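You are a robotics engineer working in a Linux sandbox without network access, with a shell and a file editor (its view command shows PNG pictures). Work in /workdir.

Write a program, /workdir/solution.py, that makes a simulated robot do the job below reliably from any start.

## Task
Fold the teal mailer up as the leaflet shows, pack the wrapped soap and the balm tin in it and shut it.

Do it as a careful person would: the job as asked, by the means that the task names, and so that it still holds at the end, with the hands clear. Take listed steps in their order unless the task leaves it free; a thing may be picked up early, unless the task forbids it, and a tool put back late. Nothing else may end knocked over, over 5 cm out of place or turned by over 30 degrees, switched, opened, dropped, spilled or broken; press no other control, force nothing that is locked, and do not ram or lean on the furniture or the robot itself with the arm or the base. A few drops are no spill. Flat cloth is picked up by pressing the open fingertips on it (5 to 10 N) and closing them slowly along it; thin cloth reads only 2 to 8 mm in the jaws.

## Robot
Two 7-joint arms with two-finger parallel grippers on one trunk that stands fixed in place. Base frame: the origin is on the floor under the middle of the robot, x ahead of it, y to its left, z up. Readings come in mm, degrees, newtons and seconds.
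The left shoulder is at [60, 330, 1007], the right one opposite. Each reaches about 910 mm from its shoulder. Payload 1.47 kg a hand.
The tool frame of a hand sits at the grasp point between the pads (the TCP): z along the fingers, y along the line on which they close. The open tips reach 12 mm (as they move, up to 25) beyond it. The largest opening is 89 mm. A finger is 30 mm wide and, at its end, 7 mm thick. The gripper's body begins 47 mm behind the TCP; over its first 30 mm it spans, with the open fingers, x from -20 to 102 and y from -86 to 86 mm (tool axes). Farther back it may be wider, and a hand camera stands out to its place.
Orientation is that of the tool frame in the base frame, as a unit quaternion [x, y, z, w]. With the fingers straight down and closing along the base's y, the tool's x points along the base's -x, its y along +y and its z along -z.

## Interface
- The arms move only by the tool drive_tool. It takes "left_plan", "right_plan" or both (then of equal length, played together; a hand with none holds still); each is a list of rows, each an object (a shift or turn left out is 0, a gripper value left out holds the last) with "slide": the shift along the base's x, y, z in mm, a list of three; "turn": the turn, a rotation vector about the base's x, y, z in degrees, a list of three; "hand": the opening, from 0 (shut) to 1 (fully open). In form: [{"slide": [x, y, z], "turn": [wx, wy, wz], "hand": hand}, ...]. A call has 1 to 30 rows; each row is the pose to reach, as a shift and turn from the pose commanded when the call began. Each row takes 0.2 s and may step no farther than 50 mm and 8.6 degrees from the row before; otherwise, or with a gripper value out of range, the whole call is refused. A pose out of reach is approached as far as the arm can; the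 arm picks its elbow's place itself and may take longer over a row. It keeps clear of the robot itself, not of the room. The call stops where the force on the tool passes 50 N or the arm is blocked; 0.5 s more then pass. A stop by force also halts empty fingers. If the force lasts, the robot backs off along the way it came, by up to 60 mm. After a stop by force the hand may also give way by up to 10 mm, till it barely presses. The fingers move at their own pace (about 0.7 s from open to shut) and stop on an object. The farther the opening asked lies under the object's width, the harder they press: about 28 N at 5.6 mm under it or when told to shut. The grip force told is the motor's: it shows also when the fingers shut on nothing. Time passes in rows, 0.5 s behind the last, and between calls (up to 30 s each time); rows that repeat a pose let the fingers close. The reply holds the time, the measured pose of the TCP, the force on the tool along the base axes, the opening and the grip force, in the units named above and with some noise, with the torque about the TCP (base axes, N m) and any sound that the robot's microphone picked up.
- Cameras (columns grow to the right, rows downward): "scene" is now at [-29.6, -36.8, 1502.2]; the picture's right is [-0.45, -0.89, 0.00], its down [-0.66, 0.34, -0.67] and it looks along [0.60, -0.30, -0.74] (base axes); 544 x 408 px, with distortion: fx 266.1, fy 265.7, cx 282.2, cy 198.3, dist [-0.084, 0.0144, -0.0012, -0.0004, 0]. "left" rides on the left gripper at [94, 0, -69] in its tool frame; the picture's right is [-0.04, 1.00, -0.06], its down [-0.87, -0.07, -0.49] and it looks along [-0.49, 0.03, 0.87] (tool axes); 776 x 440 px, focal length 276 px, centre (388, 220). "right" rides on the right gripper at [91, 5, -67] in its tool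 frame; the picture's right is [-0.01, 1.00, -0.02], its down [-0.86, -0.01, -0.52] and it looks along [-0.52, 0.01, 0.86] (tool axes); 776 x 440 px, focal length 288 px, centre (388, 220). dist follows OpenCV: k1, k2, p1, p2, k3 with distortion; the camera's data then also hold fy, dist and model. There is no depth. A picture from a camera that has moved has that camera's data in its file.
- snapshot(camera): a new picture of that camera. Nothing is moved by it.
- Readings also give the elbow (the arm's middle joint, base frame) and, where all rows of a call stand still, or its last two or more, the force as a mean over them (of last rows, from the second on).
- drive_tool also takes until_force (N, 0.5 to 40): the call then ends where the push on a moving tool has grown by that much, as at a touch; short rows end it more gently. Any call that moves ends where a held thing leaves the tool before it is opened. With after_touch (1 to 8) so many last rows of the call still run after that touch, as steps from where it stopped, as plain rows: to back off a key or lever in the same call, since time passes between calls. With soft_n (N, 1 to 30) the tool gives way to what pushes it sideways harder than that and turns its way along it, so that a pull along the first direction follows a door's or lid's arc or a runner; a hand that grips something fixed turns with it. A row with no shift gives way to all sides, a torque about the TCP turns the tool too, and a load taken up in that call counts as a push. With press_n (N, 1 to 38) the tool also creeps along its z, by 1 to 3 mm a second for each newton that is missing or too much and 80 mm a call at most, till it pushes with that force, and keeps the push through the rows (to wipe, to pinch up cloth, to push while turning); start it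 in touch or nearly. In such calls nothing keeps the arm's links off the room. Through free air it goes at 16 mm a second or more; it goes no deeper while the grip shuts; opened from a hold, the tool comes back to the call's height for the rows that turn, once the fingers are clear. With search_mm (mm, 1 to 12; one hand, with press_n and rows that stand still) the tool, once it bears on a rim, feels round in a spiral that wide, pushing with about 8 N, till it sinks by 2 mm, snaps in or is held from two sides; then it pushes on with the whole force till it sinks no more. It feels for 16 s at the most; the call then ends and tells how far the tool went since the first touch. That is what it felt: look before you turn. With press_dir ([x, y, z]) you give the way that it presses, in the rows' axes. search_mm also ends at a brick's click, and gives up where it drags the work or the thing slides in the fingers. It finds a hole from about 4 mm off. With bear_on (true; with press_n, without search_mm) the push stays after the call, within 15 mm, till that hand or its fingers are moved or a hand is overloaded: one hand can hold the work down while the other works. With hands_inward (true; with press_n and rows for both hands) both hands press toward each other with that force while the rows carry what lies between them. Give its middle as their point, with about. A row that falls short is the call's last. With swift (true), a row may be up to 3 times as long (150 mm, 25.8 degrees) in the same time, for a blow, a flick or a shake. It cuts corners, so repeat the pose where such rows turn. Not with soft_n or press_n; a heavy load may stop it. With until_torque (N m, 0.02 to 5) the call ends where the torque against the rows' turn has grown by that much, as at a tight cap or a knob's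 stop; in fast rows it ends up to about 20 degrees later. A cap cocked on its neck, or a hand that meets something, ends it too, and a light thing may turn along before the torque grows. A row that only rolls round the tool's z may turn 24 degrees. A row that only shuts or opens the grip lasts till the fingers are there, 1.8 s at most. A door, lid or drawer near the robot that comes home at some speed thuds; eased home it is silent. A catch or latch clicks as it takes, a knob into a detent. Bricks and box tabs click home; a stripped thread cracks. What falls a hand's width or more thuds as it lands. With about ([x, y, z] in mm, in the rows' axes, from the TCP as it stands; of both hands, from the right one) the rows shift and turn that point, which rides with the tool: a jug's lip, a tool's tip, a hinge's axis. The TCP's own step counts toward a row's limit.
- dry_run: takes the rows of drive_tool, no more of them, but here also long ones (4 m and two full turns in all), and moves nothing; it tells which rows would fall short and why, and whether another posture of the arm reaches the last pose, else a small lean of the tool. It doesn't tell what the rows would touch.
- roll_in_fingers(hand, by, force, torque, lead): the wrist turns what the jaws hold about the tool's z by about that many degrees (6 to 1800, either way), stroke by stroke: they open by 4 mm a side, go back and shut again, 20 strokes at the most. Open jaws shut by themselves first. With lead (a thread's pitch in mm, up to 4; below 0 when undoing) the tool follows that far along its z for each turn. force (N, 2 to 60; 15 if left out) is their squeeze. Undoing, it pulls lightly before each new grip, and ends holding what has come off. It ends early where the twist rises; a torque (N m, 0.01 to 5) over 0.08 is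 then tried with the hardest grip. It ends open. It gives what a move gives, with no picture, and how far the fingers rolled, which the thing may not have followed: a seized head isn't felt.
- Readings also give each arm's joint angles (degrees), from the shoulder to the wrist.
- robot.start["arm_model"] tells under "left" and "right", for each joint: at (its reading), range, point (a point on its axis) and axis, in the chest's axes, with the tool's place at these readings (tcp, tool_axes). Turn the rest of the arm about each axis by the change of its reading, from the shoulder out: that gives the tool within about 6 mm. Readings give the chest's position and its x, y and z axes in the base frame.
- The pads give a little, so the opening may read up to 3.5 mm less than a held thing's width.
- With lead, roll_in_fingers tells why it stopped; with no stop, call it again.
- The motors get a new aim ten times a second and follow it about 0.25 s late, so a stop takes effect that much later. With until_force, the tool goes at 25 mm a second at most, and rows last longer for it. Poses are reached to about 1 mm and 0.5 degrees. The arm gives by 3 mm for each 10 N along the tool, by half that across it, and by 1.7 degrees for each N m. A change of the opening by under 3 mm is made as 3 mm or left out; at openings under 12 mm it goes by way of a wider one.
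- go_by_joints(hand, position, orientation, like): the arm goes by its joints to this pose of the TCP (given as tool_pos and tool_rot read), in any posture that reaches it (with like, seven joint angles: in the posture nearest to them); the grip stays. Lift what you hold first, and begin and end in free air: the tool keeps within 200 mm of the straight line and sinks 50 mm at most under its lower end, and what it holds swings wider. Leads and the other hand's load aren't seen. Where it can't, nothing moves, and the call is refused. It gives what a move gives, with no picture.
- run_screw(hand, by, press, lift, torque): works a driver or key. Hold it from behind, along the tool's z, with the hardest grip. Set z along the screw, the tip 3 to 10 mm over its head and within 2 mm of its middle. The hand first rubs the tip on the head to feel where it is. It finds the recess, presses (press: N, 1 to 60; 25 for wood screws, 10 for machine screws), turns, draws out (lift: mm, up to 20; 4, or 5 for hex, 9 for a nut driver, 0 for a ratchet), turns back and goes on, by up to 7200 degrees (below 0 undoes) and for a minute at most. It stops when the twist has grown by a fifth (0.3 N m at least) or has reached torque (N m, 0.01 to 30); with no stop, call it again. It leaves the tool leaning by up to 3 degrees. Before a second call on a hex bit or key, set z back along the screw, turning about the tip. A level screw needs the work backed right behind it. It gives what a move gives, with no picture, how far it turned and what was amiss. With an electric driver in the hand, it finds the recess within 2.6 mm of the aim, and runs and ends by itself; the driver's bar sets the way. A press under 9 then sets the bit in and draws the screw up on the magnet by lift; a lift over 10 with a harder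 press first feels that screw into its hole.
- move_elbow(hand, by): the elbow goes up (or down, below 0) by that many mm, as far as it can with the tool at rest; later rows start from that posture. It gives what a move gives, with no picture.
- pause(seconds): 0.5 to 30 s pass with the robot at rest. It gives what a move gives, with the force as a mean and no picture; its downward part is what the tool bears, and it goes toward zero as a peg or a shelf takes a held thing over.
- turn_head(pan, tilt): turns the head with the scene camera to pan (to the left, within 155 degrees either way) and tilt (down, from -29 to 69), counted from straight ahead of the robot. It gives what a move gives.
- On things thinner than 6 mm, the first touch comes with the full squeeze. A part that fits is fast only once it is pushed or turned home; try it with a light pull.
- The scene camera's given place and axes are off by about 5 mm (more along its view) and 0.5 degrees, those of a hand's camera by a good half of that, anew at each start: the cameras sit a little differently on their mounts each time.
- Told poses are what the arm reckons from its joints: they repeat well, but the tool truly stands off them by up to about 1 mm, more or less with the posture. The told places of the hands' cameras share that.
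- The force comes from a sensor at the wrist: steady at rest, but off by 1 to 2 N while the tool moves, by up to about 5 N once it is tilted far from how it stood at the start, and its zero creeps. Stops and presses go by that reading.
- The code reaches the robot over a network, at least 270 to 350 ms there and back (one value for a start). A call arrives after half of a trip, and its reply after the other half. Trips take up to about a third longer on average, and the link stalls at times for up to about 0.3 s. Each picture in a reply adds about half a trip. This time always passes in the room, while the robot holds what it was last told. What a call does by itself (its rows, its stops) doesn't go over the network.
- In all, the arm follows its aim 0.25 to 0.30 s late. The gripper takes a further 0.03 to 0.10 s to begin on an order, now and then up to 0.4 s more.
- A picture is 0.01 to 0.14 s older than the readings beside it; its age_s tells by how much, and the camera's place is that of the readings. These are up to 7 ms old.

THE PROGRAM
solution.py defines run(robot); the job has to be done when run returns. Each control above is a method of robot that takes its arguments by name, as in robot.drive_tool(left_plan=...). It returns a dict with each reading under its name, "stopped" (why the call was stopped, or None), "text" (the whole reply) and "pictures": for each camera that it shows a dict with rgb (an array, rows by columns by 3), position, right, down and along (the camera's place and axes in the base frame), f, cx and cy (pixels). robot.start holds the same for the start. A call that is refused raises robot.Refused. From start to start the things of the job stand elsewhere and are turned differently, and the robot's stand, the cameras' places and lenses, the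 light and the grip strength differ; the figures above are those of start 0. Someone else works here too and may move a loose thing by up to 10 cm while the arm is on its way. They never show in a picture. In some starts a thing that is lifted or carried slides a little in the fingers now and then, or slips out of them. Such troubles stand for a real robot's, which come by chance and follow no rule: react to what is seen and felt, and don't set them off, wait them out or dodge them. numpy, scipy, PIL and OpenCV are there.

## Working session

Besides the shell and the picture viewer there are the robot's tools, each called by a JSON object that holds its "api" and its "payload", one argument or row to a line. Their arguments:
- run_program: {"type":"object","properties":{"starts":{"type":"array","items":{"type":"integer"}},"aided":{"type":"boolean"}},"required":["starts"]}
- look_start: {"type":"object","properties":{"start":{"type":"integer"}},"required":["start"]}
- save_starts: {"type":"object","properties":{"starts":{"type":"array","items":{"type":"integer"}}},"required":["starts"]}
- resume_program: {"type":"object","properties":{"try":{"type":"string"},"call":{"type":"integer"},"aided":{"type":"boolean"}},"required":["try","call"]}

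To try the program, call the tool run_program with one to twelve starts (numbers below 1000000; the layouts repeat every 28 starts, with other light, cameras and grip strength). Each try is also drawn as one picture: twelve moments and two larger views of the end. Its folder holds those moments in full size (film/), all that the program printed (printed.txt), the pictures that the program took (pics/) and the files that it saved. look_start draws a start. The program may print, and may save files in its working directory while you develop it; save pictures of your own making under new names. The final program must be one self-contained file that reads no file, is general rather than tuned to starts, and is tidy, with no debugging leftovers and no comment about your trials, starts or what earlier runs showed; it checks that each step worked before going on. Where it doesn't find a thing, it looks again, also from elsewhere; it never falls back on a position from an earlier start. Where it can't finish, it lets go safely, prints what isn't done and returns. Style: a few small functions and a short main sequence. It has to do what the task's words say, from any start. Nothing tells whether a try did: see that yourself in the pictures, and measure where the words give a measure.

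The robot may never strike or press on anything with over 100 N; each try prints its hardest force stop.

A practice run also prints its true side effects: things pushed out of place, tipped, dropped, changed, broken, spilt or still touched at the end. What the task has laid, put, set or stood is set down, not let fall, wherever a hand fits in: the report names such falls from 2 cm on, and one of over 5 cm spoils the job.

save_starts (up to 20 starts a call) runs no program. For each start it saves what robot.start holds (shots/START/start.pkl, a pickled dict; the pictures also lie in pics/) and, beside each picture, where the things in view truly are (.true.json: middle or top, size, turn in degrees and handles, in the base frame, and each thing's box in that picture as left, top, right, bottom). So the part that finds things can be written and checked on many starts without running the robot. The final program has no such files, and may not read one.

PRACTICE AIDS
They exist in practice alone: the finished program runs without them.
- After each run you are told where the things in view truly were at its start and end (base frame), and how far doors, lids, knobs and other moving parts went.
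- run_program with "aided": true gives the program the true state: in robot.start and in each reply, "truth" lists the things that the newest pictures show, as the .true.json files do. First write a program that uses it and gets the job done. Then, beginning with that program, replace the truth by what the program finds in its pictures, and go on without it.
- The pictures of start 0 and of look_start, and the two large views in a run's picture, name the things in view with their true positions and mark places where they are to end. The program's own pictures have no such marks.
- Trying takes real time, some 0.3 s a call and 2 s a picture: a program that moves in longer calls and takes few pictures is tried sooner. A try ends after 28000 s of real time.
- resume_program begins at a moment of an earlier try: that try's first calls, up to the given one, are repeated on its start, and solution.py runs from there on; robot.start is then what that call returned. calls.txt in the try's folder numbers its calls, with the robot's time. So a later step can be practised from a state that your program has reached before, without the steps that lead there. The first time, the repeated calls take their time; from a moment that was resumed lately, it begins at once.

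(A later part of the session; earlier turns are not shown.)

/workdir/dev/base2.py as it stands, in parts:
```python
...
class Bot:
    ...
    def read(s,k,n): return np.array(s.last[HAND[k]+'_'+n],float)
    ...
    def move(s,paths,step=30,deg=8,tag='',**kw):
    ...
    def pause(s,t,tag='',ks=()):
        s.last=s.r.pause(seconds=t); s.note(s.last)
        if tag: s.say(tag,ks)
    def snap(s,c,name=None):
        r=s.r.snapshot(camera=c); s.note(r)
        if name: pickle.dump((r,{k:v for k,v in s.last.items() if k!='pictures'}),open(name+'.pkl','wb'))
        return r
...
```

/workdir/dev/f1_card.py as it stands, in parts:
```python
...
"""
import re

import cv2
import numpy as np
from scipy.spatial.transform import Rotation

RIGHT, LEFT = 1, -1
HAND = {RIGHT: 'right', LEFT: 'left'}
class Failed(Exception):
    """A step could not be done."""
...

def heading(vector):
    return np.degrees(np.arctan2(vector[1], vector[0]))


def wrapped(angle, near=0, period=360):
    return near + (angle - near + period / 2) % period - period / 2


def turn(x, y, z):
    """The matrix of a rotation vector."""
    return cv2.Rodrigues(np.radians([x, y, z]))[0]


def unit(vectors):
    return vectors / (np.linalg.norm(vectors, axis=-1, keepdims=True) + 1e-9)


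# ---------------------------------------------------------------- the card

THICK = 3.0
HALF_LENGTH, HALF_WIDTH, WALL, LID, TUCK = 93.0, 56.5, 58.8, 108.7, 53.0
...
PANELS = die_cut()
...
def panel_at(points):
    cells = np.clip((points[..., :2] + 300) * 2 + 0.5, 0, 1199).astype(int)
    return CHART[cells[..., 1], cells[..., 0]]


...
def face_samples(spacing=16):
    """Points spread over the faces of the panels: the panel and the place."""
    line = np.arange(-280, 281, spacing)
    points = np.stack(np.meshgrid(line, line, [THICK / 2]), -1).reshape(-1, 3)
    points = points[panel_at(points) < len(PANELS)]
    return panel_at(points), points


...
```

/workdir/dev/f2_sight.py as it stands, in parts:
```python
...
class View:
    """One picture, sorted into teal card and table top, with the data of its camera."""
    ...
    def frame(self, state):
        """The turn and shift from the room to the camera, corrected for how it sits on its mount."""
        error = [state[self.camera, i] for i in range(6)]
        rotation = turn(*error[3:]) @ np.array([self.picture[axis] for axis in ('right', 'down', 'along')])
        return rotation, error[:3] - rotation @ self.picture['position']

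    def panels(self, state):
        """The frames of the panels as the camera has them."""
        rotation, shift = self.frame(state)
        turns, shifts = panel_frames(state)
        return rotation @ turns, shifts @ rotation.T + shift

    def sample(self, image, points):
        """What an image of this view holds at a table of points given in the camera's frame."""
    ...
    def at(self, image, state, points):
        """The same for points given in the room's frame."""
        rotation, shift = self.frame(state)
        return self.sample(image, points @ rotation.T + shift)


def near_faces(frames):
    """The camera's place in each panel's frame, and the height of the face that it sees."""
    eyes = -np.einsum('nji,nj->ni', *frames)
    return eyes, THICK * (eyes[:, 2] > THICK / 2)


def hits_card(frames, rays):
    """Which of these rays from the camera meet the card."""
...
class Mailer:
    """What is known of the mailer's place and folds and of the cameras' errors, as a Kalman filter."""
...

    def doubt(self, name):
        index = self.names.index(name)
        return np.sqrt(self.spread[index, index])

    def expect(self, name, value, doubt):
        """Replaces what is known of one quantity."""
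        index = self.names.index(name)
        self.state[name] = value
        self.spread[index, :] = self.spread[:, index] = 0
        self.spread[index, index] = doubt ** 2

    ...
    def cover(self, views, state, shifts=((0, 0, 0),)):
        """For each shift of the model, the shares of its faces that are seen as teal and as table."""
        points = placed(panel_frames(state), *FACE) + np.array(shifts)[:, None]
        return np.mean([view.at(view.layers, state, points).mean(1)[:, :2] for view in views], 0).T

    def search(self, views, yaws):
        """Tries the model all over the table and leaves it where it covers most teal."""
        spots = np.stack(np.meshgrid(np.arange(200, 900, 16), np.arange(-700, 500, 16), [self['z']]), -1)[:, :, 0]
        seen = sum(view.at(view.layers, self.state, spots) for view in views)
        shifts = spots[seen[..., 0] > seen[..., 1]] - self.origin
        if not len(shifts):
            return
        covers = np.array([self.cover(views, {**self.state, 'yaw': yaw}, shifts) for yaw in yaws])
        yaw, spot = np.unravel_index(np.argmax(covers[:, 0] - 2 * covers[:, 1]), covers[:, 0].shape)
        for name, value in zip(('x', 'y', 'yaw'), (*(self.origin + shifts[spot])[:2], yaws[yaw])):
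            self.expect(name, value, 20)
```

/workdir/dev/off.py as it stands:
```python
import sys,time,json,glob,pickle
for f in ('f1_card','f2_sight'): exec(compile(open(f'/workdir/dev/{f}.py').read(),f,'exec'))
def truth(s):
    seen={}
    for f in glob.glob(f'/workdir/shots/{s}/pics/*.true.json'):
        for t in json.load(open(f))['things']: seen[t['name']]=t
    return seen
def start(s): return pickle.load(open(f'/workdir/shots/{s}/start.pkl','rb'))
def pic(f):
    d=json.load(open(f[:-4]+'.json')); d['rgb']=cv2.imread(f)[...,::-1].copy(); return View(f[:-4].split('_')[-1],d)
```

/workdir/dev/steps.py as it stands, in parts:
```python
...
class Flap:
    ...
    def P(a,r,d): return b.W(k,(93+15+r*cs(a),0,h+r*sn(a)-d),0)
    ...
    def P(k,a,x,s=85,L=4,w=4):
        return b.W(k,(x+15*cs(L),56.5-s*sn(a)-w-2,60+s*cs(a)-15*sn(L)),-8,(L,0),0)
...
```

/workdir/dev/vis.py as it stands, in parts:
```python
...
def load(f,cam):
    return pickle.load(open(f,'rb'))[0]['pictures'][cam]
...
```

View /tmp/a.png

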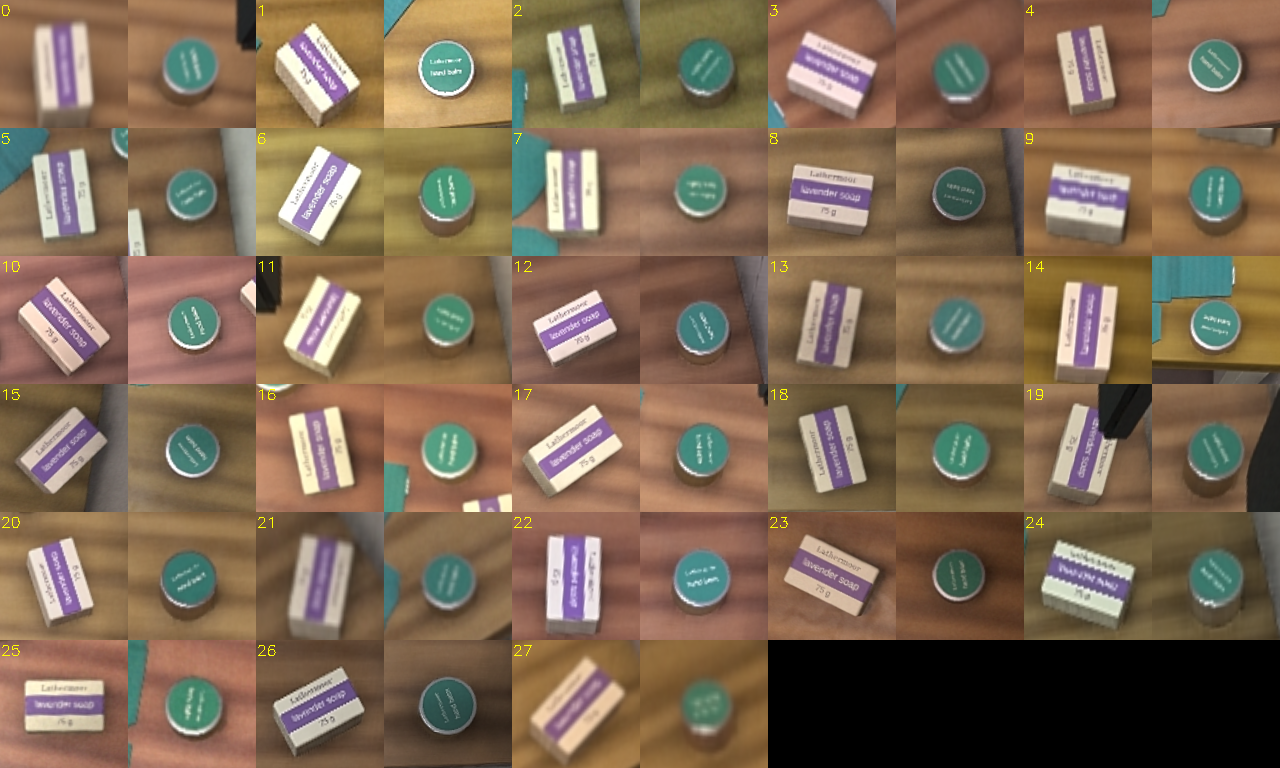

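```bash
cd /workdir && cat >> dev/f2_sight.py <<'E'

    def gauge(self, views, name, angles):
        """Takes for one crease the angle that explains the views best; the first, if they don't tell."""
        scores = np.zeros(len(angles))
        for view in views:
            rays, votes = view.votes()
            for i, angle in enumerate(angles):
                scores[i] += votes[hits_card(view.panels({**self.state, name: angle}), rays)].sum()
        scores[0] += 8
        self.expect(name, angles[scores.argmax()], 8)
E
python3 - <<'E'
import re
p='/workdir/dev/f2_sight.py'; s=open(p).read()
s=s.replace('''        return self.sample(image, points @ rotation.T + shift)
''','''        return self.sample(image, points @ rotation.T + shift)

    def votes(self):
        """A fan of rays over the picture, with +1 for each that shows card and -1 for table."""
        rays = grid(np.arange(-1.4, 1.4, 0.012), np.arange(-0.8, 0.8, 0.012), 1)
        teal, wood, _ = cv2.split(self.sample(self.layers, rays))
        return rays[teal + wood > 0.5], (teal - wood)[teal + wood > 0.5]
''')
s=s.replace("np.stack(np.meshgrid(np.arange(200, 900, 16), np.arange(-700, 500, 16), [self['z']]), -1)[:, :, 0]","grid(np.arange(200, 900, 16), np.arange(-700, 500, 16), self['z'])")
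s=s.replace('''    def doubt(self, name):''','''    def local(self, points):
        """Points of the room in the mailer's frame."""
        return (points - self.origin) @ turn(0, 0, self['yaw'])

    def doubt(self, name):''')
open(p,'w').write(s)
p='/workdir/dev/f1_card.py'; s=open(p).read()
s=s.replace('''

# ---------------------------------------------------------------- the card''','''

def grid(xs, ys, z):
    """A table of points at one height: x runs down its rows, y along them."""
    return np.stack(np.meshgrid(xs, ys, [z], indexing='ij'), -1)[:, :, 0].astype(float)


# ---------------------------------------------------------------- the card''')
s=s.replace("np.stack(np.meshgrid(line, line, [THICK / 2]), -1).reshape(-1, 3)","grid(line, line, THICK / 2).reshape(-1, 3)")
s=s.replace("return np.degrees(np.arctan2(vector[1], vector[0]))","return np.degrees(np.arctan2(vectors[..., 1], vectors[..., 0]))").replace("def heading(vector)","def heading(vectors)")
s=s.replace("from scipy.spatial.transform","from scipy import ndimage, sparse\nfrom scipy.sparse.csgraph import dijkstra\nfrom scipy.spatial import cKDTree\nfrom scipy.spatial.transform").replace("import re\n","import itertools\nimport re\nfrom collections import namedtuple\n")
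open(p,'w').write(s)
E
cat > dev/f3_table.py <<'E'


# ---------------------------------------------------------------- the table and the goods

SOAP, TIN = 'wrapped soap', 'balm tin'
GOODS_HEIGHT = 19
Item = namedtuple('Item', 'centre heading width length')


def label_mask(view, name):
    """The soap is known by its purple band, the tin by its teal lid."""
    green, blue = cv2.split(view.hue)
    return np.float32((blue - green > 0.27) & (green < 0) & (blue > -0.1)) if name == SOAP else view.layers[..., 0].copy()


def find_labels(view, mailer, name, height):
    """The blobs in one view that have the colour, size and shape of an item's label."""
    spots = grid(np.arange(150, 1000, 2), np.arange(-800, 600, 2), height)
    mask = np.uint8(view.at(label_mask(view, name), mailer.state, spots) > 0.5)
    mask = cv2.morphologyEx(mask, cv2.MORPH_CLOSE, np.ones((3, 3)))
    for outline in cv2.findContours(mask, cv2.RETR_LIST, cv2.CHAIN_APPROX_NONE)[0]:
        if not 30 < len(outline) < 300 or cv2.contourArea(outline, True) > 0:
            continue
        hull = cv2.convexHull(np.float32(spots[outline[:, 0, 1], outline[:, 0, 0], :2]))
        centre, sides, angle = cv2.minAreaRect(hull)
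        short, long = min(sides) + 2, max(sides) + 2
        if name == SOAP and 62 < long < 92 and 10 < short < 28:
            yield Item(np.r_[centre, height], angle + 90 * (sides[1] > sides[0]), 0.65 * long, long)
        elif name == TIN and 40 < long < 60 and short > 0.85 * long and cv2.contourArea(hull) < 0.87 * np.prod(sides):
            yield Item(np.r_[centre, height], None, long + 6, long + 6)


class Table:
    """A map of the table top: where it is bare, where its edges run, and where the goods lie."""

    CELL = 4

    def __init__(self):
        self.spots = grid(np.arange(0, 1100, self.CELL), np.arange(-850, 750, self.CELL), 0)
        self.bare = np.zeros(self.spots.shape[:2], bool)
        self.goods = {}

    def survey(self, views, mailer):
        """Adds the wood that these views of the flat card show, and finds the front and right edge."""
        spots = self.spots + (0, 0, mailer['z'])
        card = panel_at(mailer.local(spots)) < len(PANELS)
        apart = ndimage.distance_transform_edt(~card) * self.CELL
        self.bare |= apart < 10
        for view in views:
            hue = cv2.GaussianBlur(view.at(view.hue, mailer.state, spots), (0, 0), 1)
            red = view.at(view.rgb, mailer.state, spots)[..., 0]
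            around = (view.at(view.layers, mailer.state, spots)[..., 1] > 0.5) & (apart > 12) & (apart < 45)
            if around.sum() > 300:
                wood = np.median(hue[around], 0)
                alike = np.linalg.norm(hue - wood, axis=-1) < np.linalg.norm(wood) / 3
                self.bare |= ndimage.binary_opening(alike & (red > 0.55 * np.median(red[around])), iterations=2)
        patches = ndimage.label(self.bare)[0]
        top = self.spots[patches == np.median(patches[card])][::3]
        lean = min(np.arange(-44, 45, 0.5), key=lambda a: -((top - top.mean(0)) @ turn(0, 0, a)).min(0).sum())
        self.axes = turn(0, 0, lean)
        self.corner = (top @ self.axes).min(0)

    def inside(self, points):
        """How far points lie behind the front edge, and how far from the wall along the right edge."""
        return np.moveaxis(points @ self.axes - self.corner, -1, 0)[:2]

    def near_goods(self, margin):
        near = np.zeros_like(self.bare)
        for item in self.goods.values():
            along, across, _ = np.abs((self.spots - item.centre) @ turn(0, 0, item.heading or 0)).transpose(2, 0, 1)
            if item.heading is None:
                along = across = np.hypot(along, across)
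            near |= (along < item.length / 2 + margin) & (across < item.width / 2 + margin)
        return near

    def spot_goods(self, views, mailer, height):
        """Notes the goods that lie on the table in these views, and returns their names."""
        seen = {}
        for view, name in itertools.product(views, (SOAP, TIN)):
            for item in find_labels(view, mailer, name, height + GOODS_HEIGHT):
                apart = np.linalg.norm((self.spots - item.centre)[..., :2], axis=-1)
                distance = np.linalg.norm(item.centre - view.picture['position'])
                on_wood = self.bare[(apart > 50) & (apart < 80)].mean() > 0.55
                if on_wood and distance < seen.get(name, np.inf):
                    self.goods[name], seen[name] = item, distance
        return set(seen)


PIVOT = np.array([0, 48, 0])


def facing_yaw(points, shoulders):
    """The yaw at which a mailer at these points has its front midway between the two arms."""
    return (heading(points - shoulders[RIGHT]) + heading(points - shoulders[LEFT])) / 2 - 90


def slide_costs(table, shoulders, yaw):
    """For each place of the flat card's pivot: the cost of passing through it, and of folding there."""
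    spots = table.spots[::2, ::2]
    behind_edge, from_wall = table.inside(spots)
    goods = table.near_goods(8)[::2, ::2]
    fixed = ndimage.binary_opening(~table.bare & ~table.near_goods(20), iterations=2)[::2, ::2]
    fixed = ndimage.binary_dilation(fixed & (behind_edge > 25) | (from_wall < 0))
    edge = behind_edge < 10
    line = np.arange(-44, 45) * 2 * table.CELL
    around = grid(line, line, 0) @ turn(0, 0, yaw) + PIVOT

    def under(cost, zone):
        return cv2.filter2D(np.float32(cost), -1, np.float32(zone), borderType=cv2.BORDER_REPLICATE).clip(0)

    def zone(side, x0, x1, y0, y1):
        return (side * around[..., 0] > x0) & (side * around[..., 0] < x1) & (around[..., 1] > y0) & (around[..., 1] < y1)

    close = ndimage.binary_dilation(fixed | goods, iterations=2)
    passing = under(10 * fixed + 2 * goods + 0.1 * close + 0.01 * edge, panel_at(around) < len(PANELS))
    passing += under(edge, zone(RIGHT, -80, 80, -45, 110))
    centres = spots - turn(0, 0, yaw) @ PIVOT
    folding = 6 * passing + 0.5 * (yaw - facing_yaw(centres, shoulders)) ** 2
    for side, shoulder in shoulders.items():
        reach = np.linalg.norm((centres - shoulder)[..., :2], axis=-1)
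        far_reach = np.linalg.norm((centres + turn(0, 0, yaw) @ (side * 104, 232, 0) - shoulder)[..., :2], axis=-1)
        fingers = zone(side, 80, 128, 210, 255) | zone(-side, 0, 45, -140, -115)
        leading = 20 * under(fixed | goods | edge, fingers) + 5 * under(fixed, zone(side, 100, 325, -120, 110))
        folding += 0.1 * ((460 - reach).clip(0) ** 2 + (reach - 690).clip(0) ** 2)
        folding += (leading_side(centres) == side) * (leading + 0.2 * (far_reach - 670).clip(0) ** 2)
    return passing + 1, folding


def leading_side(centres):
    """The hand that does the work at the far end of the card."""
    return np.where(centres[..., 1] < 0, RIGHT, LEFT)


def plan_slide(table, mailer, shoulders):
    """The cheapest way for the flat card to a good place to fold it, as rows of x, y and yaw."""
    aim = facing_yaw(mailer.origin, shoulders) - mailer['yaw']
    turns = np.arange(min(aim, 0) // 4 - 4, max(aim, 0) // 4 + 6)
    yaws = mailer['yaw'] + 4 * turns
    window = np.s_[30:100, 45:150]
    passing, folding = np.stack([[cost[window] for cost in slide_costs(table, shoulders, yaw)] for yaw in yaws], 1)
    spots = table.spots[::2, ::2][window]
    nodes = np.arange(passing.size).reshape(passing.shape)
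    links = np.hstack([[np.delete(nodes, end, axis).ravel() for end in (0, -1)] for axis in range(3)])
    graph = sparse.coo_matrix((passing.ravel()[links].mean(0), links), shape=(nodes.size, nodes.size))
    pivot = mailer.origin + turn(0, 0, mailer['yaw']) @ PIVOT
    first = nodes[turns == 0].ravel()[np.linalg.norm(spots - pivot, axis=-1).argmin()]
    costs, before = dijkstra(graph, directed=False, indices=first, return_predecessors=True)
    way = [np.argmin(costs + folding.ravel())]
    while way[0] != first:
        way.insert(0, before[way[0]])
    layers, rows, columns = np.unravel_index(way, nodes.shape)
    pivots = spots[rows, columns] + pivot - spots[rows[0], columns[0]]
    return np.array([(*(spot - turn(0, 0, yaw) @ PIVOT)[:2], yaw) for spot, yaw in zip(pivots, yaws[layers])])
E
sed -i "s/'f2_sight')/'f2_sight','f3_table')/" dev/off.py
cat > /tmp/t4.py <<'E'
exec(open('/workdir/dev/off.py').read())
M=pickle.load(open('/tmp/M.pkl','rb')); ims=[]; SH={k:np.array([60,-330*k,1007.]) for k in HAND}; P={}
for s in range(28):
    d=start(s); T=truth(s); m=Mailer(); m.state,m.spread=M[s]; m.state['yaw']=wrapped(m['yaw'],-90)
    V=[View(n,p) for n,p in d['pictures'].items()]
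    t=Table(); t0=time.time(); t.survey(V,m); t.spot_goods(V,m,m['z']); t1=time.time()
    g=' '.join(f"{np.round(i.centre[:2]-T[n]['centre'][:2]).astype(int).tolist()} w{i.width-T[n]['size'][1]:.0f}"+(f" a{wrapped(i.heading-T[n]['yaw'],0,180):.0f}" if n==SOAP else '')+f" wall{t.inside(i.centre)[1]:.0f}" for n,i in sorted(t.goods.items()))
    w=plan_slide(t,m,SH); e=w[-1]; c=np.r_[e[:2],0]; P[s]=(w,t.axes,t.corner,{n:tuple(i) for n,i in t.goods.items()})
    print(s,g,'|',len(w),e.round().astype(int).tolist(),f"dyaw{e[2]-facing_yaw(c,SH):.0f}",[int(np.linalg.norm((c-SH[k])[:2])) for k in HAND],'in',t.inside(c).round().astype(int).tolist(),f'sh{t.inside(SH[1])[1]:.0f} {t1-t0:.1f} {time.time()-t1:.1f}')
    im=np.dstack([t.bare*150]*3).astype(np.uint8); im[t.near_goods(0)]=(255,0,255); a,b=t.inside(t.spots); im[(abs(a)<3)|(abs(b)<3)]=(0,0,255)
    for i,p in enumerate(w):
        k=panel_at((t.spots-np.r_[p[:2],0])@turn(0,0,p[2]))<255
        if i==len(w)-1: im[k,0]=0
        im[k,1]=255
    im=im[::-1,::-1][25:238,12:387].copy(); cv2.putText(im,str(s),(5,20),0,.7,(0,255,255),2); ims.append(im)
pickle.dump(P,open('/tmp/P.pkl','wb'))
cv2.imwrite('/tmp/a.png',np.vstack([np.hstack(ims[i:i+4]) for i in range(0,28,4)]))
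E
python3 /tmp/t4.py
```

```text
0 [-2, 2] w-3 wall84 [-2, 0] w0 a1 wall161 | 7 [541, -169, -105] dyaw-1 [507, 693] in [152, 424] sh222 0.7 0.6
1 [-3, 2] w-2 wall253 [-4, 1] w-1 a-0 wall104 | 33 [513, -77, -98] dyaw-2 [518, 608] in [189, 475] sh270 0.4 1.1
2 [-1, 0] w-1 wall94 [-1, -1] w-2 a1 wall67 | 10 [530, -171, -105] dyaw-1 [496, 686] in [195, 375] sh339 0.5 0.7
3 [-8, -1] w-3 wall101 [-6, -1] w1 a-0 wall85 | 9 [572, 89, -67] dyaw16 [661, 565] in [156, 344] sh237 0.4 0.8
4 [0, 1] w-5 wall210 [-2, 2] w-1 a-0 wall120 | 31 [436, -15, -91] dyaw1 [490, 510] in [198, 429] sh162 0.5 2.0
5 [-1, 1] w-2 wall42 [-2, 0] w-2 a-0 wall122 | 21 [493, -111, -97] dyaw2 [485, 617] in [184, 385] sh228 0.5 1.1
6 [-1, 1] w-2 wall85 [-1, 1] w-2 a0 wall97 | 14 [453, -126, -109] dyaw-8 [442, 602] in [209, 474] sh298 0.4 0.7
7 [2, 3] w-3 wall97 [2, 4] w-1 a1 wall215 | 10 [428, -60, -95] dyaw-0 [456, 536] in [199, 430] sh197 0.5 0.5
8 [-1, 1] w-3 wall65 [-3, 1] w0 a-1 wall88 | 13 [501, -206, -112] dyaw-4 [458, 693] in [219, 434] sh369 0.5 0.5
9 [-2, 0] w-1 wall191 [-3, 0] w-1 a0 wall169 | 29 [458, -102, -99] dyaw-0 [458, 587] in [242, 460] sh232 0.5 1.2
10 [-3, -2] w-2 wall177 [-4, 0] w-0 a-0 wall82 | 17 [507, -59, -97] dyaw-2 [522, 592] in [167, 423] sh259 0.6 0.9
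11 [0, 1] w-2 wall62 [0, -1] w-2 a-0 wall238 | 11 [413, -9, -89] dyaw2 [476, 489] in [150, 474] sh223 0.4 0.8
12 [-7, 2] w-4 wall54 [-6, 2] w1 a0 wall116 | 20 [513, -177, -105] dyaw-0 [478, 679] in [193, 395] sh356 0.4 1.5
13 [-4, 3] w-6 wall98 [-3, 2] w-2 a-0 wall146 | 44 [449, -184, -105] dyaw1 [414, 644] in [215, 456] sh313 0.4 1.9
14 [-3, 0] w-2 wall112 [-7, 1] w-2 a-0 wall98 | 14 [502, -193, -107] dyaw-1 [462, 684] in [176, 350] sh197 0.4 0.7
15 [-2, -1] w-3 wall185 [-2, 0] w0 a1 wall38 | 28 [448, -180, -101] dyaw4 [415, 640] in [223, 484] sh274 0.4 1.0
16 [0, -1] w-4 wall147 | 20 [527, -133, -112] dyaw-11 [506, 657] in [204, 462] sh218 0.4 0.5
17 [-1, 2] w0 wall197 [0, 1] w-1 a0 wall110 | 21 [494, -178, -107] dyaw-2 [459, 667] in [221, 522] sh310 0.4 0.7
18 [0, -1] w-2 wall174 [-1, -1] w-0 a0 wall93 | 7 [506, -195, -107] dyaw-1 [465, 688] in [198, 427] sh292 0.6 0.5
19 [-3, 0] w-2 wall77 [-1, 1] w-1 a0 wall76 | 41 [510, -219, -95] dyaw13 [463, 709] in [231, 417] sh366 0.4 1.5
20 [-2, 4] w0 wall122 [-3, 3] w0 a0 wall83 | 44 [462, -139, -102] dyaw0 [445, 617] in [218, 403] sh194 0.5 2.1
21 [-3, -1] w-5 wall161 [-6, 0] w-3 a-1 wall68 | 17 [594, 119, -58] dyaw22 [697, 574] in [175, 329] sh243 0.4 1.0
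22 [-1, 3] w-2 wall85 [-2, 3] w1 a-1 wall127 | 18 [406, -52, -94] dyaw1 [444, 515] in [198, 499] sh246 0.4 1.0
23 [2, 1] w-5 wall124 [1, 0] w-1 a-1 wall250 | 22 [487, -114, -85] dyaw15 [478, 616] in [194, 454] sh198 0.4 1.2
24 [-2, 1] w-1 wall58 [-2, 0] w-2 a1 wall122 | 32 [507, -133, -100] dyaw1 [487, 643] in [164, 434] sh343 0.4 1.6
25 [-1, 1] w-3 wall208 [-1, -1] w-2 a0 wall124 | 56 [428, -119, -106] dyaw-5 [424, 579] in [216, 441] sh174 0.5 1.8
26 [-1, 0] w-2 wall73 [-3, 2] w-0 a-0 wall102 | 44 [431, -95, -97] dyaw1 [438, 564] in [231, 447] sh212 0.4 1.9
27 [-2, -1] w-1 a-0 wall95 | 13 [557, 141, -69] dyaw10 [684, 532] in [153, 394] sh235 0.4 0.7
```

View /tmp/a.png

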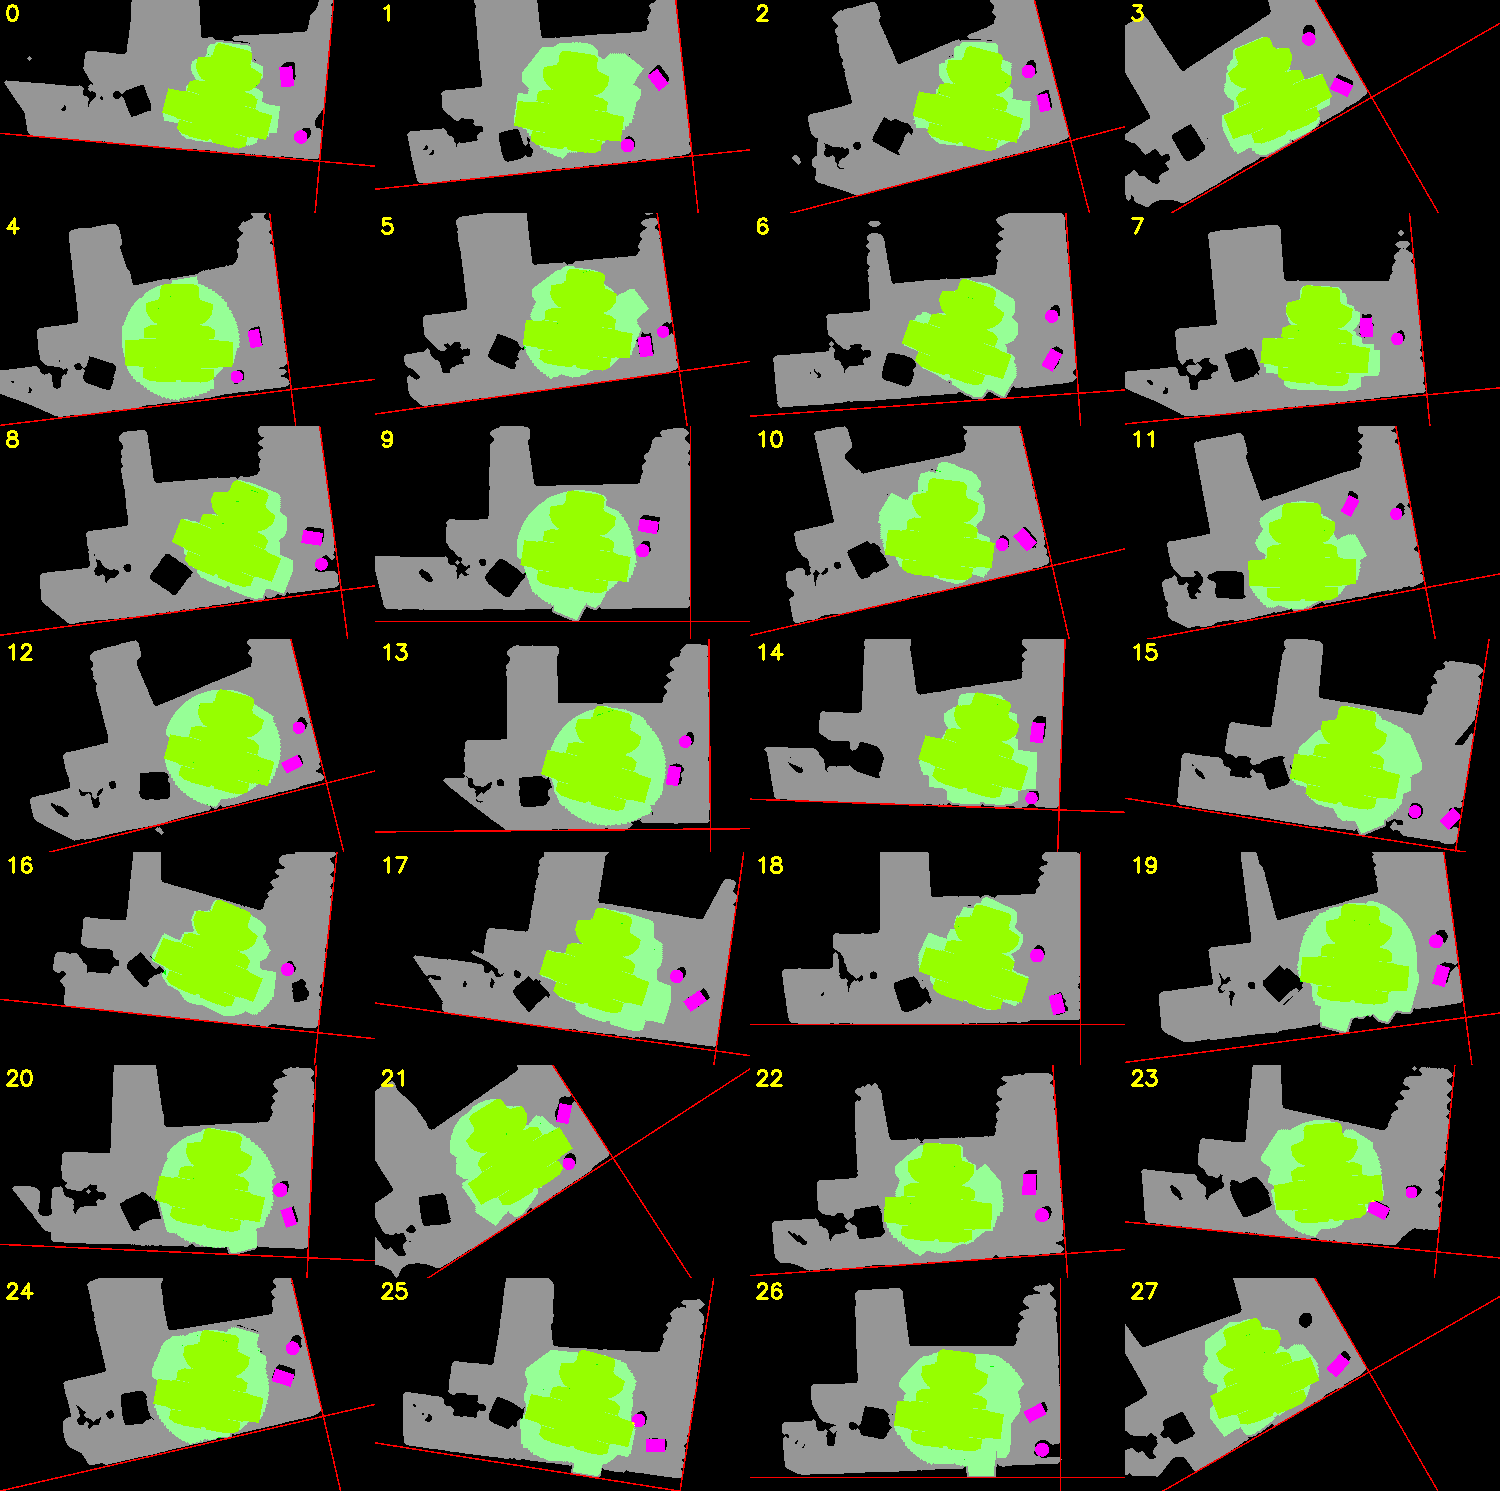

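```bash
cd /workdir && python3 - <<'E'
p='/workdir/dev/f3_table.py'; s=open(p).read()
s=s.replace('''    return np.float32((blue - green > 0.27) & (green < 0) & (blue > -0.1)) if name == SOAP else view.layers[..., 0].copy()
''','''    if name == SOAP:
        return np.float32((blue - 2 * green > 0.42) & (blue - green > 0.1))
    return np.float32((green > 0.2) & (view.rgb[..., 1] > 30))
''')
s=s.replace("top = self.spots[patches == np.median(patches[card])][::3]","top = self.spots[self.wood & (patches == np.median(patches[card]))][::3]")
s=s.replace("self.bare |= ndimage.binary_opening(alike","self.wood |= ndimage.binary_opening(alike")
s=s.replace("        self.bare |= apart < 10\n","").replace("        patches = ndimage","        self.bare |= self.wood | (apart < 10)\n        patches = ndimage")
s=s.replace("self.bare = np.zeros(self.spots.shape[:2], bool)","self.wood, self.bare = np.zeros((2, *self.spots.shape[:2]), bool)")
open(p,'w').write(s)
E
cat > dev/f4_arms.py <<'E'


# ---------------------------------------------------------------- the arms
# A hand's pose is seven numbers: the point between the fingertips (x, y, z), the heading of the
# side that carries the camera, the lean of the hand towards x and towards y, and the opening.

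WIDEST = 88.8
OUTWARD, BACKWARD, FORWARD = 0, 90, 270  # where the camera stands, in the mailer's frame
DOWN = [0, 0, -1]


def tip_reach(opening):
    """How far the fingertips reach beyond the TCP."""
    return np.sqrt(55 ** 2 - (opening / 2 - 8.95) ** 2) - 30


def tool_pose(pose):
    axes = turn(-pose[5], pose[4], 0) @ turn(0, 0, pose[3]) @ turn(180, 0, 0)
    return pose[:3] - axes[:, 2] * tip_reach(pose[6]), axes


def raised(pose, by):
    return pose + (0, 0, by, 0, 0, 0, 0)


def opened(pose, opening):
    return np.r_[pose[:6], opening]


class Chain:
    """The joints of one arm."""

    def __init__(self, start, side):
        model, chest = start['arm_model'][HAND[side]], np.array(start['chest position'])
        self.side, self.rest, self.limits = side, np.array(model['at']), np.array(model['range'])
        self.points, self.axes = chest + model['point'], unit(np.array(model['axis']))
        self.tcp, self.tool_axes = chest + model['tcp'], np.array(model['tool_axes']).T

    def forward(self, joints):
        """The tool's place and axes, and each joint's place and axis."""
        rotation, shift, points, axes = np.eye(3), np.zeros(3), [], []
        for point, axis, angle in zip(self.points, self.axes, joints - self.rest):
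            points.append(rotation @ point + shift)
            axes.append(rotation @ axis)
            bend = turn(*axis * angle)
            rotation, shift = rotation @ bend, shift + rotation @ (point - bend @ point)
        return rotation @ self.tcp + shift, rotation @ self.tool_axes, np.array(points), np.array(axes)

    def solve(self, pose):
        """Joint angles for a pose, with the elbow up, and by how much they miss it."""
        place, tool_axes = tool_pose(pose)
        bearing = heading(place - self.points[0])
        joints = np.array([self.side * bearing, 10, 0, 110, 0, 60, self.side * (bearing - pose[3])])
        for tidying in [0.3] * 30 + [0] * 8:
            tcp, now, points, axes = self.forward(joints)
            miss = np.r_[(place - tcp) / 300, Rotation.from_matrix(tool_axes @ now.T).as_rotvec()]
            slopes = np.vstack([np.cross(axes, tcp - points).T / 300, axes.T])
            change = slopes.T @ np.linalg.solve(slopes @ slopes.T + 1e-3 * np.eye(6), miss)
            twist = np.radians(joints) * (0, 0, 1, 0, 0.3, 0, 0.05)
            change -= tidying * (twist - np.linalg.pinv(slopes) @ slopes @ twist)
            joints = np.clip(joints + np.degrees(change) / max(1, np.abs(change).max() / 0.4),
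                             self.limits[:, 0] + (2, 2, 2, 33, 2, 2, 2), self.limits[:, 1] - 2)
        return joints, 300 * np.linalg.norm(miss)


class Hand:
    """One hand: the pose last commanded, what it holds, and its moves."""

    def __init__(self, cell, side):
        self.cell, self.side, self.name = cell, side, HAND[side]
        self.chain = Chain(cell.robot.start, side)
        self.shoulder = self.chain.points[0]
        self.holding = None
        self.pose = np.r_[0, 0, 0, self.bearing(self.read('tool_pos')), 0, 0, self.read('opening')]
        self.sync()

    def read(self, name):
        return np.array(self.cell.reply[f'{self.name}_{name}'], float)

    def bearing(self, point):
        return heading(point - self.shoulder)

    def reach(self, point):
        return np.linalg.norm((point - self.shoulder)[:2])

    def sync(self, turned=True):
        """Takes the measured pose for the commanded one, as after a stop or a press."""
        if turned:
            axes = Rotation.from_quat(self.read('tool_rot')).as_matrix()
            lean = -unit(axes[:2, 2]) * np.degrees(np.arcsin(np.linalg.norm(axes[:2, 2])))
            camera = wrapped(heading(turn(lean[1], -lean[0], 0) @ axes[:, 0]), self.pose[3])
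            self.pose = np.r_[self.pose[:3], camera, lean, self.pose[6]]
        self.pose = self.pose + np.r_[self.read('tool_pos') - tool_pose(self.pose)[0], 0, 0, 0, 0]

    def at(self, x, y, z, camera, lean=(0, 0), opening=0):
        """A pose given in the mailer's frame, as for the right hand."""
        mailer = self.cell.mailer
        axes = turn(0, 0, mailer['yaw']) * (self.side, 1, 1)
        camera = mailer['yaw'] + 90 + self.side * (camera - 90)
        return np.r_[mailer.origin + axes @ (x, y, z), camera, axes[:2, :2] @ lean, opening]

    def tips(self):
        """Where the fingertips are, in the mailer's frame, as for the right hand."""
        along = Rotation.from_quat(self.read('tool_rot')).apply([0, 0, tip_reach(self.read('opening'))])
        return self.cell.mailer.local(self.read('tool_pos') + along) * (self.side, 1, 1)

    def force(self):
        return self.read('ft_force') @ turn(0, 0, self.cell.mailer['yaw']) * (self.side, 1, 1)

    def go(self, *poses, **options):
        return self.cell.drive({self: poses}, **options)

    def stay(self, rows, **options):
        self.go(*[self.pose] * rows, **options)

    def grip(self, opening):
        self.go(*[opened(self.pose, opening)] * 4)
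        return self.read('opening')

    def touch(self, depth, force=3):
        """Goes down gently; tells whether it met something."""
        return self.go(raised(self.pose, -depth), step=1, until_force=force)

    def rise(self, height):
        self.go(raised(self.pose, max(0, self.cell.mailer['z'] + height - self.pose[2])))
        self.sync()

    def travel(self, pose, height):
        """Goes up, over and down to a pose in free air."""
        if self.pose[2] < self.cell.mailer['z'] + height - 5:
            self.rise(height)
        above = raised(pose, max(0, self.cell.mailer['z'] + height - pose[2]))
        self.go(above, above, pose, pose)
        self.sync()

    def swing(self, pose):
        """Goes to a pose by the joints, which also brings the elbow up; the grip stays."""
        pose = opened(pose, self.pose[6])
        place, axes = tool_pose(pose)
        self.cell.reply = self.cell.robot.go_by_joints(
            hand=self.name, position=place.tolist(), orientation=Rotation.from_matrix(axes).as_quat().tolist(),
            like=self.chain.solve(pose)[0].tolist())
        self.pose = pose
        self.sync()
        if self.cell.reply['stopped']:
            raise Failed(self.cell.reply['stopped'])

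    def park(self, camera=None):
        """Goes to wait beside the box, and turns the camera there if asked."""
        pose = self.at(175, -30, 165 - self.cell.lift, camera or 0)
        self.travel(np.r_[pose[:3], self.pose[3], 0, 0, 0], 110 - self.cell.lift)
        if camera is not None:
            self.swing(pose)


def rows_along(paths, step):
    """Cuts the hands' paths into rows short enough for drive_tool."""
    rows = [np.array([hand.pose for hand in paths])]
    for poses in zip(*paths.values()):
        start, change = rows[-1], np.array(poses) - rows[-1]
        shifts = np.linalg.norm(change[:, :3], axis=1) / step
        turns = (np.abs(change[:, 3]) + np.linalg.norm(change[:, 4:6], axis=1)) / 8
        count = int(np.ceil(max(1, *shifts, *turns)))
        rows += [start + change * (i + 1) / count for i in range(count)]
    return np.array(rows[1:])


def plan_for(hand, poses):
    """The rows of drive_tool that take a hand through these poses."""
    start, start_axes = tool_pose(hand.pose)
    plan = []
    for before, pose in zip([hand.pose, *poses], poses):
        place, axes = tool_pose(pose)
        plan.append({'slide': (place - start).tolist(),
                     'turn': Rotation.from_matrix(axes @ start_axes.T).as_rotvec(degrees=True).tolist()})
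        if abs(pose[6] - before[6]) > 1e-6:
            plan[-1]['hand'] = float(np.clip(pose[6] / WIDEST, 0, 1))
    return plan


class Cell:
    """The robot together with what it knows of the table and the mailer."""

    def __init__(self, robot):
        self.robot, self.reply = robot, robot.start
        self.mailer, self.table = Mailer(), Table()
        self.hands = {side: Hand(self, side) for side in HAND}
        self.shoulders = {side: hand.shoulder for side, hand in self.hands.items()}
        self.lift = 0
        self.clicks = 0

    def drive(self, paths, step=30, **options):
        """Takes one hand or both through lists of poses; tells whether a touch ended the move."""
        rows = rows_along(paths, step)
        while len(rows):
            plans = {f'{hand.name}_plan': plan_for(hand, rows[:30, i]) for i, hand in enumerate(paths)}
            self.reply = self.robot.drive_tool(**plans, **options)
            stopped, text = self.reply['stopped'], self.reply['text']
            self.clicks += sum(line.count('click') for line in text.splitlines() if line.startswith('heard'))
            for hand, pose in zip(paths, rows[:30][-1]):
                hand.pose = pose
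                if stopped or 'press_n' in options:
                    hand.sync(turned=False)
            if not stopped:
                rows = rows[30:]
            elif 'left the tool' in stopped and not any(hand.holding for hand in paths):
                rows = rows[max(1, int(re.search(r'in row (\d+)', text).group(1)) - 1):]
                for hand in paths:
                    hand.pose = opened(hand.pose, hand.read('opening'))
            elif 'until_force' in options and 'left the tool' not in stopped:
                return True
            else:
                raise Failed(stopped)
        return False

    def wait(self, seconds):
        self.reply = self.robot.pause(seconds=seconds)

    def view(self, camera):
        return View(camera, self.robot.snapshot(camera=camera)['pictures'][camera])

    def look(self, *creases):
        """Finds the mailer again. Each crease comes with the angles that it may have by now."""
        mailer = self.mailer
        views = [self.view('scene')] + [self.view(hand.name) for hand in self.hands.values() if hand.holding != 'down']
        for name, angles in creases:
            mailer.expect(name, angles[0], 8)
        for name, angles in creases:
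            mailer.gauge(views, name, angles)
        for name in PANELS:
            if name != 'floor' and mailer.doubt(name) > 0.02:
                mailer.expect(name, mailer[name], max(3, mailer.doubt(name)))
        for name, doubt in (('x', 10), ('y', 10), ('yaw', 4)):
            mailer.expect(name, mailer[name], doubt)
        before = mailer.state, mailer.spread.copy()
        if mailer.fit(views) < 80 or mailer.cover(views, mailer.state)[1] > 0.1:
            mailer.state, mailer.spread = before
            mailer.search(views, mailer['yaw'] + np.arange(-48, 49, 12))
            if mailer.fit(views) < 80 or mailer.cover(views, mailer.state)[1] > 0.1:
                raise Failed('the mailer is not where or how it should be')
        return views
E
cat > /tmp/t5.py <<'E'
exec(open('/workdir/dev/off.py').read()); exec(open('/workdir/dev/f4_arms.py').read())
P=pickle.load(open('/tmp/P.pkl','rb'))
for s in range(28):
    d=start(s); w,ax,corner,_=P[s]; z=truth(s)['teal mailer']['foot_top_z'][0]
    piv=np.r_[w[0,:2],z]+turn(0,0,w[0,2])@PIVOT; ch=Chain(d,1)
    p=piv+ax@(0,-220,170); p+=ax[:,1]*max(0,170-(p@ax-corner)[1]); r=np.linalg.norm((p-ch.points[0])[:2]); p+=ax[:,0]*(np.clip(r,450,600)-r)
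    q1,e=ch.solve(np.r_[p,heading(p-ch.points[0]),0,0,88]); q0=np.array(d['right_joint angles']); o=[]
    for t in np.linspace(0,1,21):
        x,R,pts,_=ch.forward(q0+(q1-q0)*t); wl=lambda p:(p@ax-corner)[1]
        o.append([wl(pts[3]),wl(pts[5]),wl(x),wl(x+R@(105,0,-70)),x[2]-z])
    print(s,q0.round().astype(int).tolist(),'first',np.array(o)[0].round().astype(int).tolist(),'min',np.min(o,0).round().astype(int).tolist())
E
python3 /tmp/t4.py | cut -d'|' -f1 | awk '{printf "%s; ", $0}'; echo; python3 /tmp/t5.py
```

```text
0 [-1, 1] w-1 wall83 [-2, 0] w3 a-0 wall161 ; 1 [-3, 2] w-2 wall253 [-4, 1] w1 a-1 wall105 ; 2 [-2, -1] w1 wall94 [-1, -1] w-2 a1 wall67 ; 3 [-7, 0] w-2 wall101 [-6, -1] w4 a-0 wall86 ; 4 [0, 1] w-5 wall211 [-1, 2] w1 a-1 wall121 ; 5 [-2, 1] w-1 wall42 [-1, 0] w-1 a-0 wall122 ; 6 [0, 2] w0 wall86 [-1, 1] w-1 a1 wall100 ; 7 [3, 3] w-3 wall97 [3, 4] w-0 a-1 wall215 ; 8 [0, 1] w-2 wall64 [-2, 2] w1 a-0 wall87 ; 9 [-2, 1] w1 wall192 [-3, 1] w1 a0 wall170 ; 10 [-2, -2] w-2 wall176 [-3, 0] w2 a-0 wall82 ; 11 [1, 0] w-1 wall63 [-1, -1] w-0 a-0 wall239 ; 12 [-7, 1] w0 wall52 [-5, 1] w2 a-0 wall112 ; 13 [-4, 3] w-3 wall99 [-3, 2] w0 a-0 wall149 ; 14 [-4, 1] w0 wall113 [-7, 1] w-1 a-0 wall98 ; 15 [-1, -1] w-3 wall186 [-1, -1] w1 a1 wall39 ; 16 [-1, -1] w-1 wall147 [-1, -1] w-0 a0 wall92 ; 17 [-2, 1] w0 wall197 [0, 0] w1 a1 wall112 ; 18 [-1, 0] w0 wall175 [0, -1] w1 a1 wall93 ; 19 [-3, 1] w0 wall79 [-1, 0] w-0 a1 wall78 ; 20 [-3, 3] w1 wall121 [-3, 3] w2 a0 wall84 ; 21 [-3, 0] w-1 wall162 [-4, -1] w-1 a-1 wall67 ; 22 [-1, 2] w-1 wall85 [-1, 3] w2 a-1 wall127 ; 23 [2, 1] w-5 wall123 [1, 1] w2 a0 wall250 ; 24 [-2, 1] w2 wall59 [-2, 0] w-2 a1 wall124 ; 25 [0, 1] w-1 wall211 [-1, -1] w1 a0 wall130 ; 26 [0, 1] w-2 wall82 [-3, 1] w0 a-0 wall103 ; 27 [-1, -1] w-5 wall127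 [-1, -1] w-1 a-1 wall95 ; 
0 [-54, -64, 29, 155, 26, 87, 138] first [423, 243, 198, 188, 236] min [211, 169, 173, 74, 182]
1 [-56, -37, 37, 129, 22, 83, 152] first [413, 241, 199, 210, 305] min [238, 159, 164, 56, 182]
2 [-59, -28, 30, 122, 13, 82, 146] first [439, 187, 130, 156, 323] min [288, 143, 119, 13, 182]
3 [66, -17, -36, 118, -10, 76, -147] first [193, 197, 201, 254, 307] min [193, 179, 170, 157, 182]
4 [-61, -62, 45, 144, 39, 89, 143] first [401, 198, 145, 158, 252] min [163, 146, 145, 48, 182]
5 [-58, -40, 32, 125, 20, 90, 148] first [379, 177, 128, 142, 341] min [212, 127, 117, 9, 182]
6 [-57, -39, 24, 144, 15, 73, 137] first [447, 201, 145, 154, 253] min [296, 188, 145, 52, 182]
7 [-56, -41, 35, 127, 22, 88, 152] first [357, 186, 143, 154, 342] min [198, 143, 132, 25, 182]
8 [-66, -22, 34, 130, 13, 69, 142] first [445, 207, 153, 167, 250] min [336, 190, 153, 51, 182]
9 [-55, -66, 29, 155, 26, 88, 136] first [450, 237, 185, 184, 245] min [232, 201, 185, 85, 182]
10 [63, -30, -49, 121, -22, 81, -158] first [144, 170, 183, 206, 300] min [144, 170, 181, 175, 182]
11 [-56, -28, 46, 127, 21, 74, 161] first [339, 188, 151, 171, 264] min [229, 186, 151, 73, 182]
12 [-75, -24, 45, 117, 17, 80, 145] first [434, 185, 127, 152, 324] min [302, 152, 125, 21, 182]
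13 [-60, -32, 33, 123, 17, 85, 148] first [437, 263, 221, 223, 342] min [304, 203, 183, 78, 182]
14 [-54, -60, 28, 145, 24, 92, 142] first [395, 219, 174, 170, 294] min [194, 155, 152, 43, 182]
15 [-58, -48, 26, 138, 18, 87, 139] first [433, 268, 227, 212, 307] min [270, 202, 191, 88, 182]
16 [-81, -26, 46, 118, 18, 81, 139] first [317, 136, 93, 82, 325] min [212, 132, 93, 11, 182]
17 [-52, -53, 28, 146, 22, 84, 144] first [476, 334, 298, 284, 274] min [302, 218, 198, 132, 182]
18 [-72, -22, 43, 120, 16, 78, 145] first [375, 191, 148, 148, 296] min [265, 168, 148, 48, 182]
19 [-55, -50, 28, 149, 22, 78, 140] first [554, 313, 256, 271, 249] min [343, 213, 182, 99, 182]
20 [-57, -63, 24, 145, 21, 96, 136] first [406, 204, 153, 150, 305] min [194, 141, 131, 22, 182]
21 [46, -15, -8, 118, -2, 78, -141] first [230, 262, 270, 327, 325] min [221, 179, 170, 157, 182]
22 [-56, -65, 24, 150, 21, 93, 136] first [468, 234, 177, 184, 270] min [246, 192, 172, 68, 182]
23 [-67, -17, 45, 116, 12, 77, 154] first [259, 155, 129, 119, 315] min [202, 155, 129, 71, 182]
24 [-56, -44, 21, 140, 15, 83, 138] first [515, 238, 175, 200, 294] min [298, 159, 137, 27, 182]
25 [-58, -52, 24, 136, 18, 94, 138] first [360, 189, 145, 132, 342] min [191, 151, 137, 33, 182]
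26 [-55, -57, 25, 148, 21, 86, 138] first [429, 204, 151, 156, 262] min [225, 158, 143, 34, 182]
27 [44, -14, -6, 117, -2, 77, -141] first [225, 278, 290, 343, 317] min [225, 213, 210, 206, 182]
```

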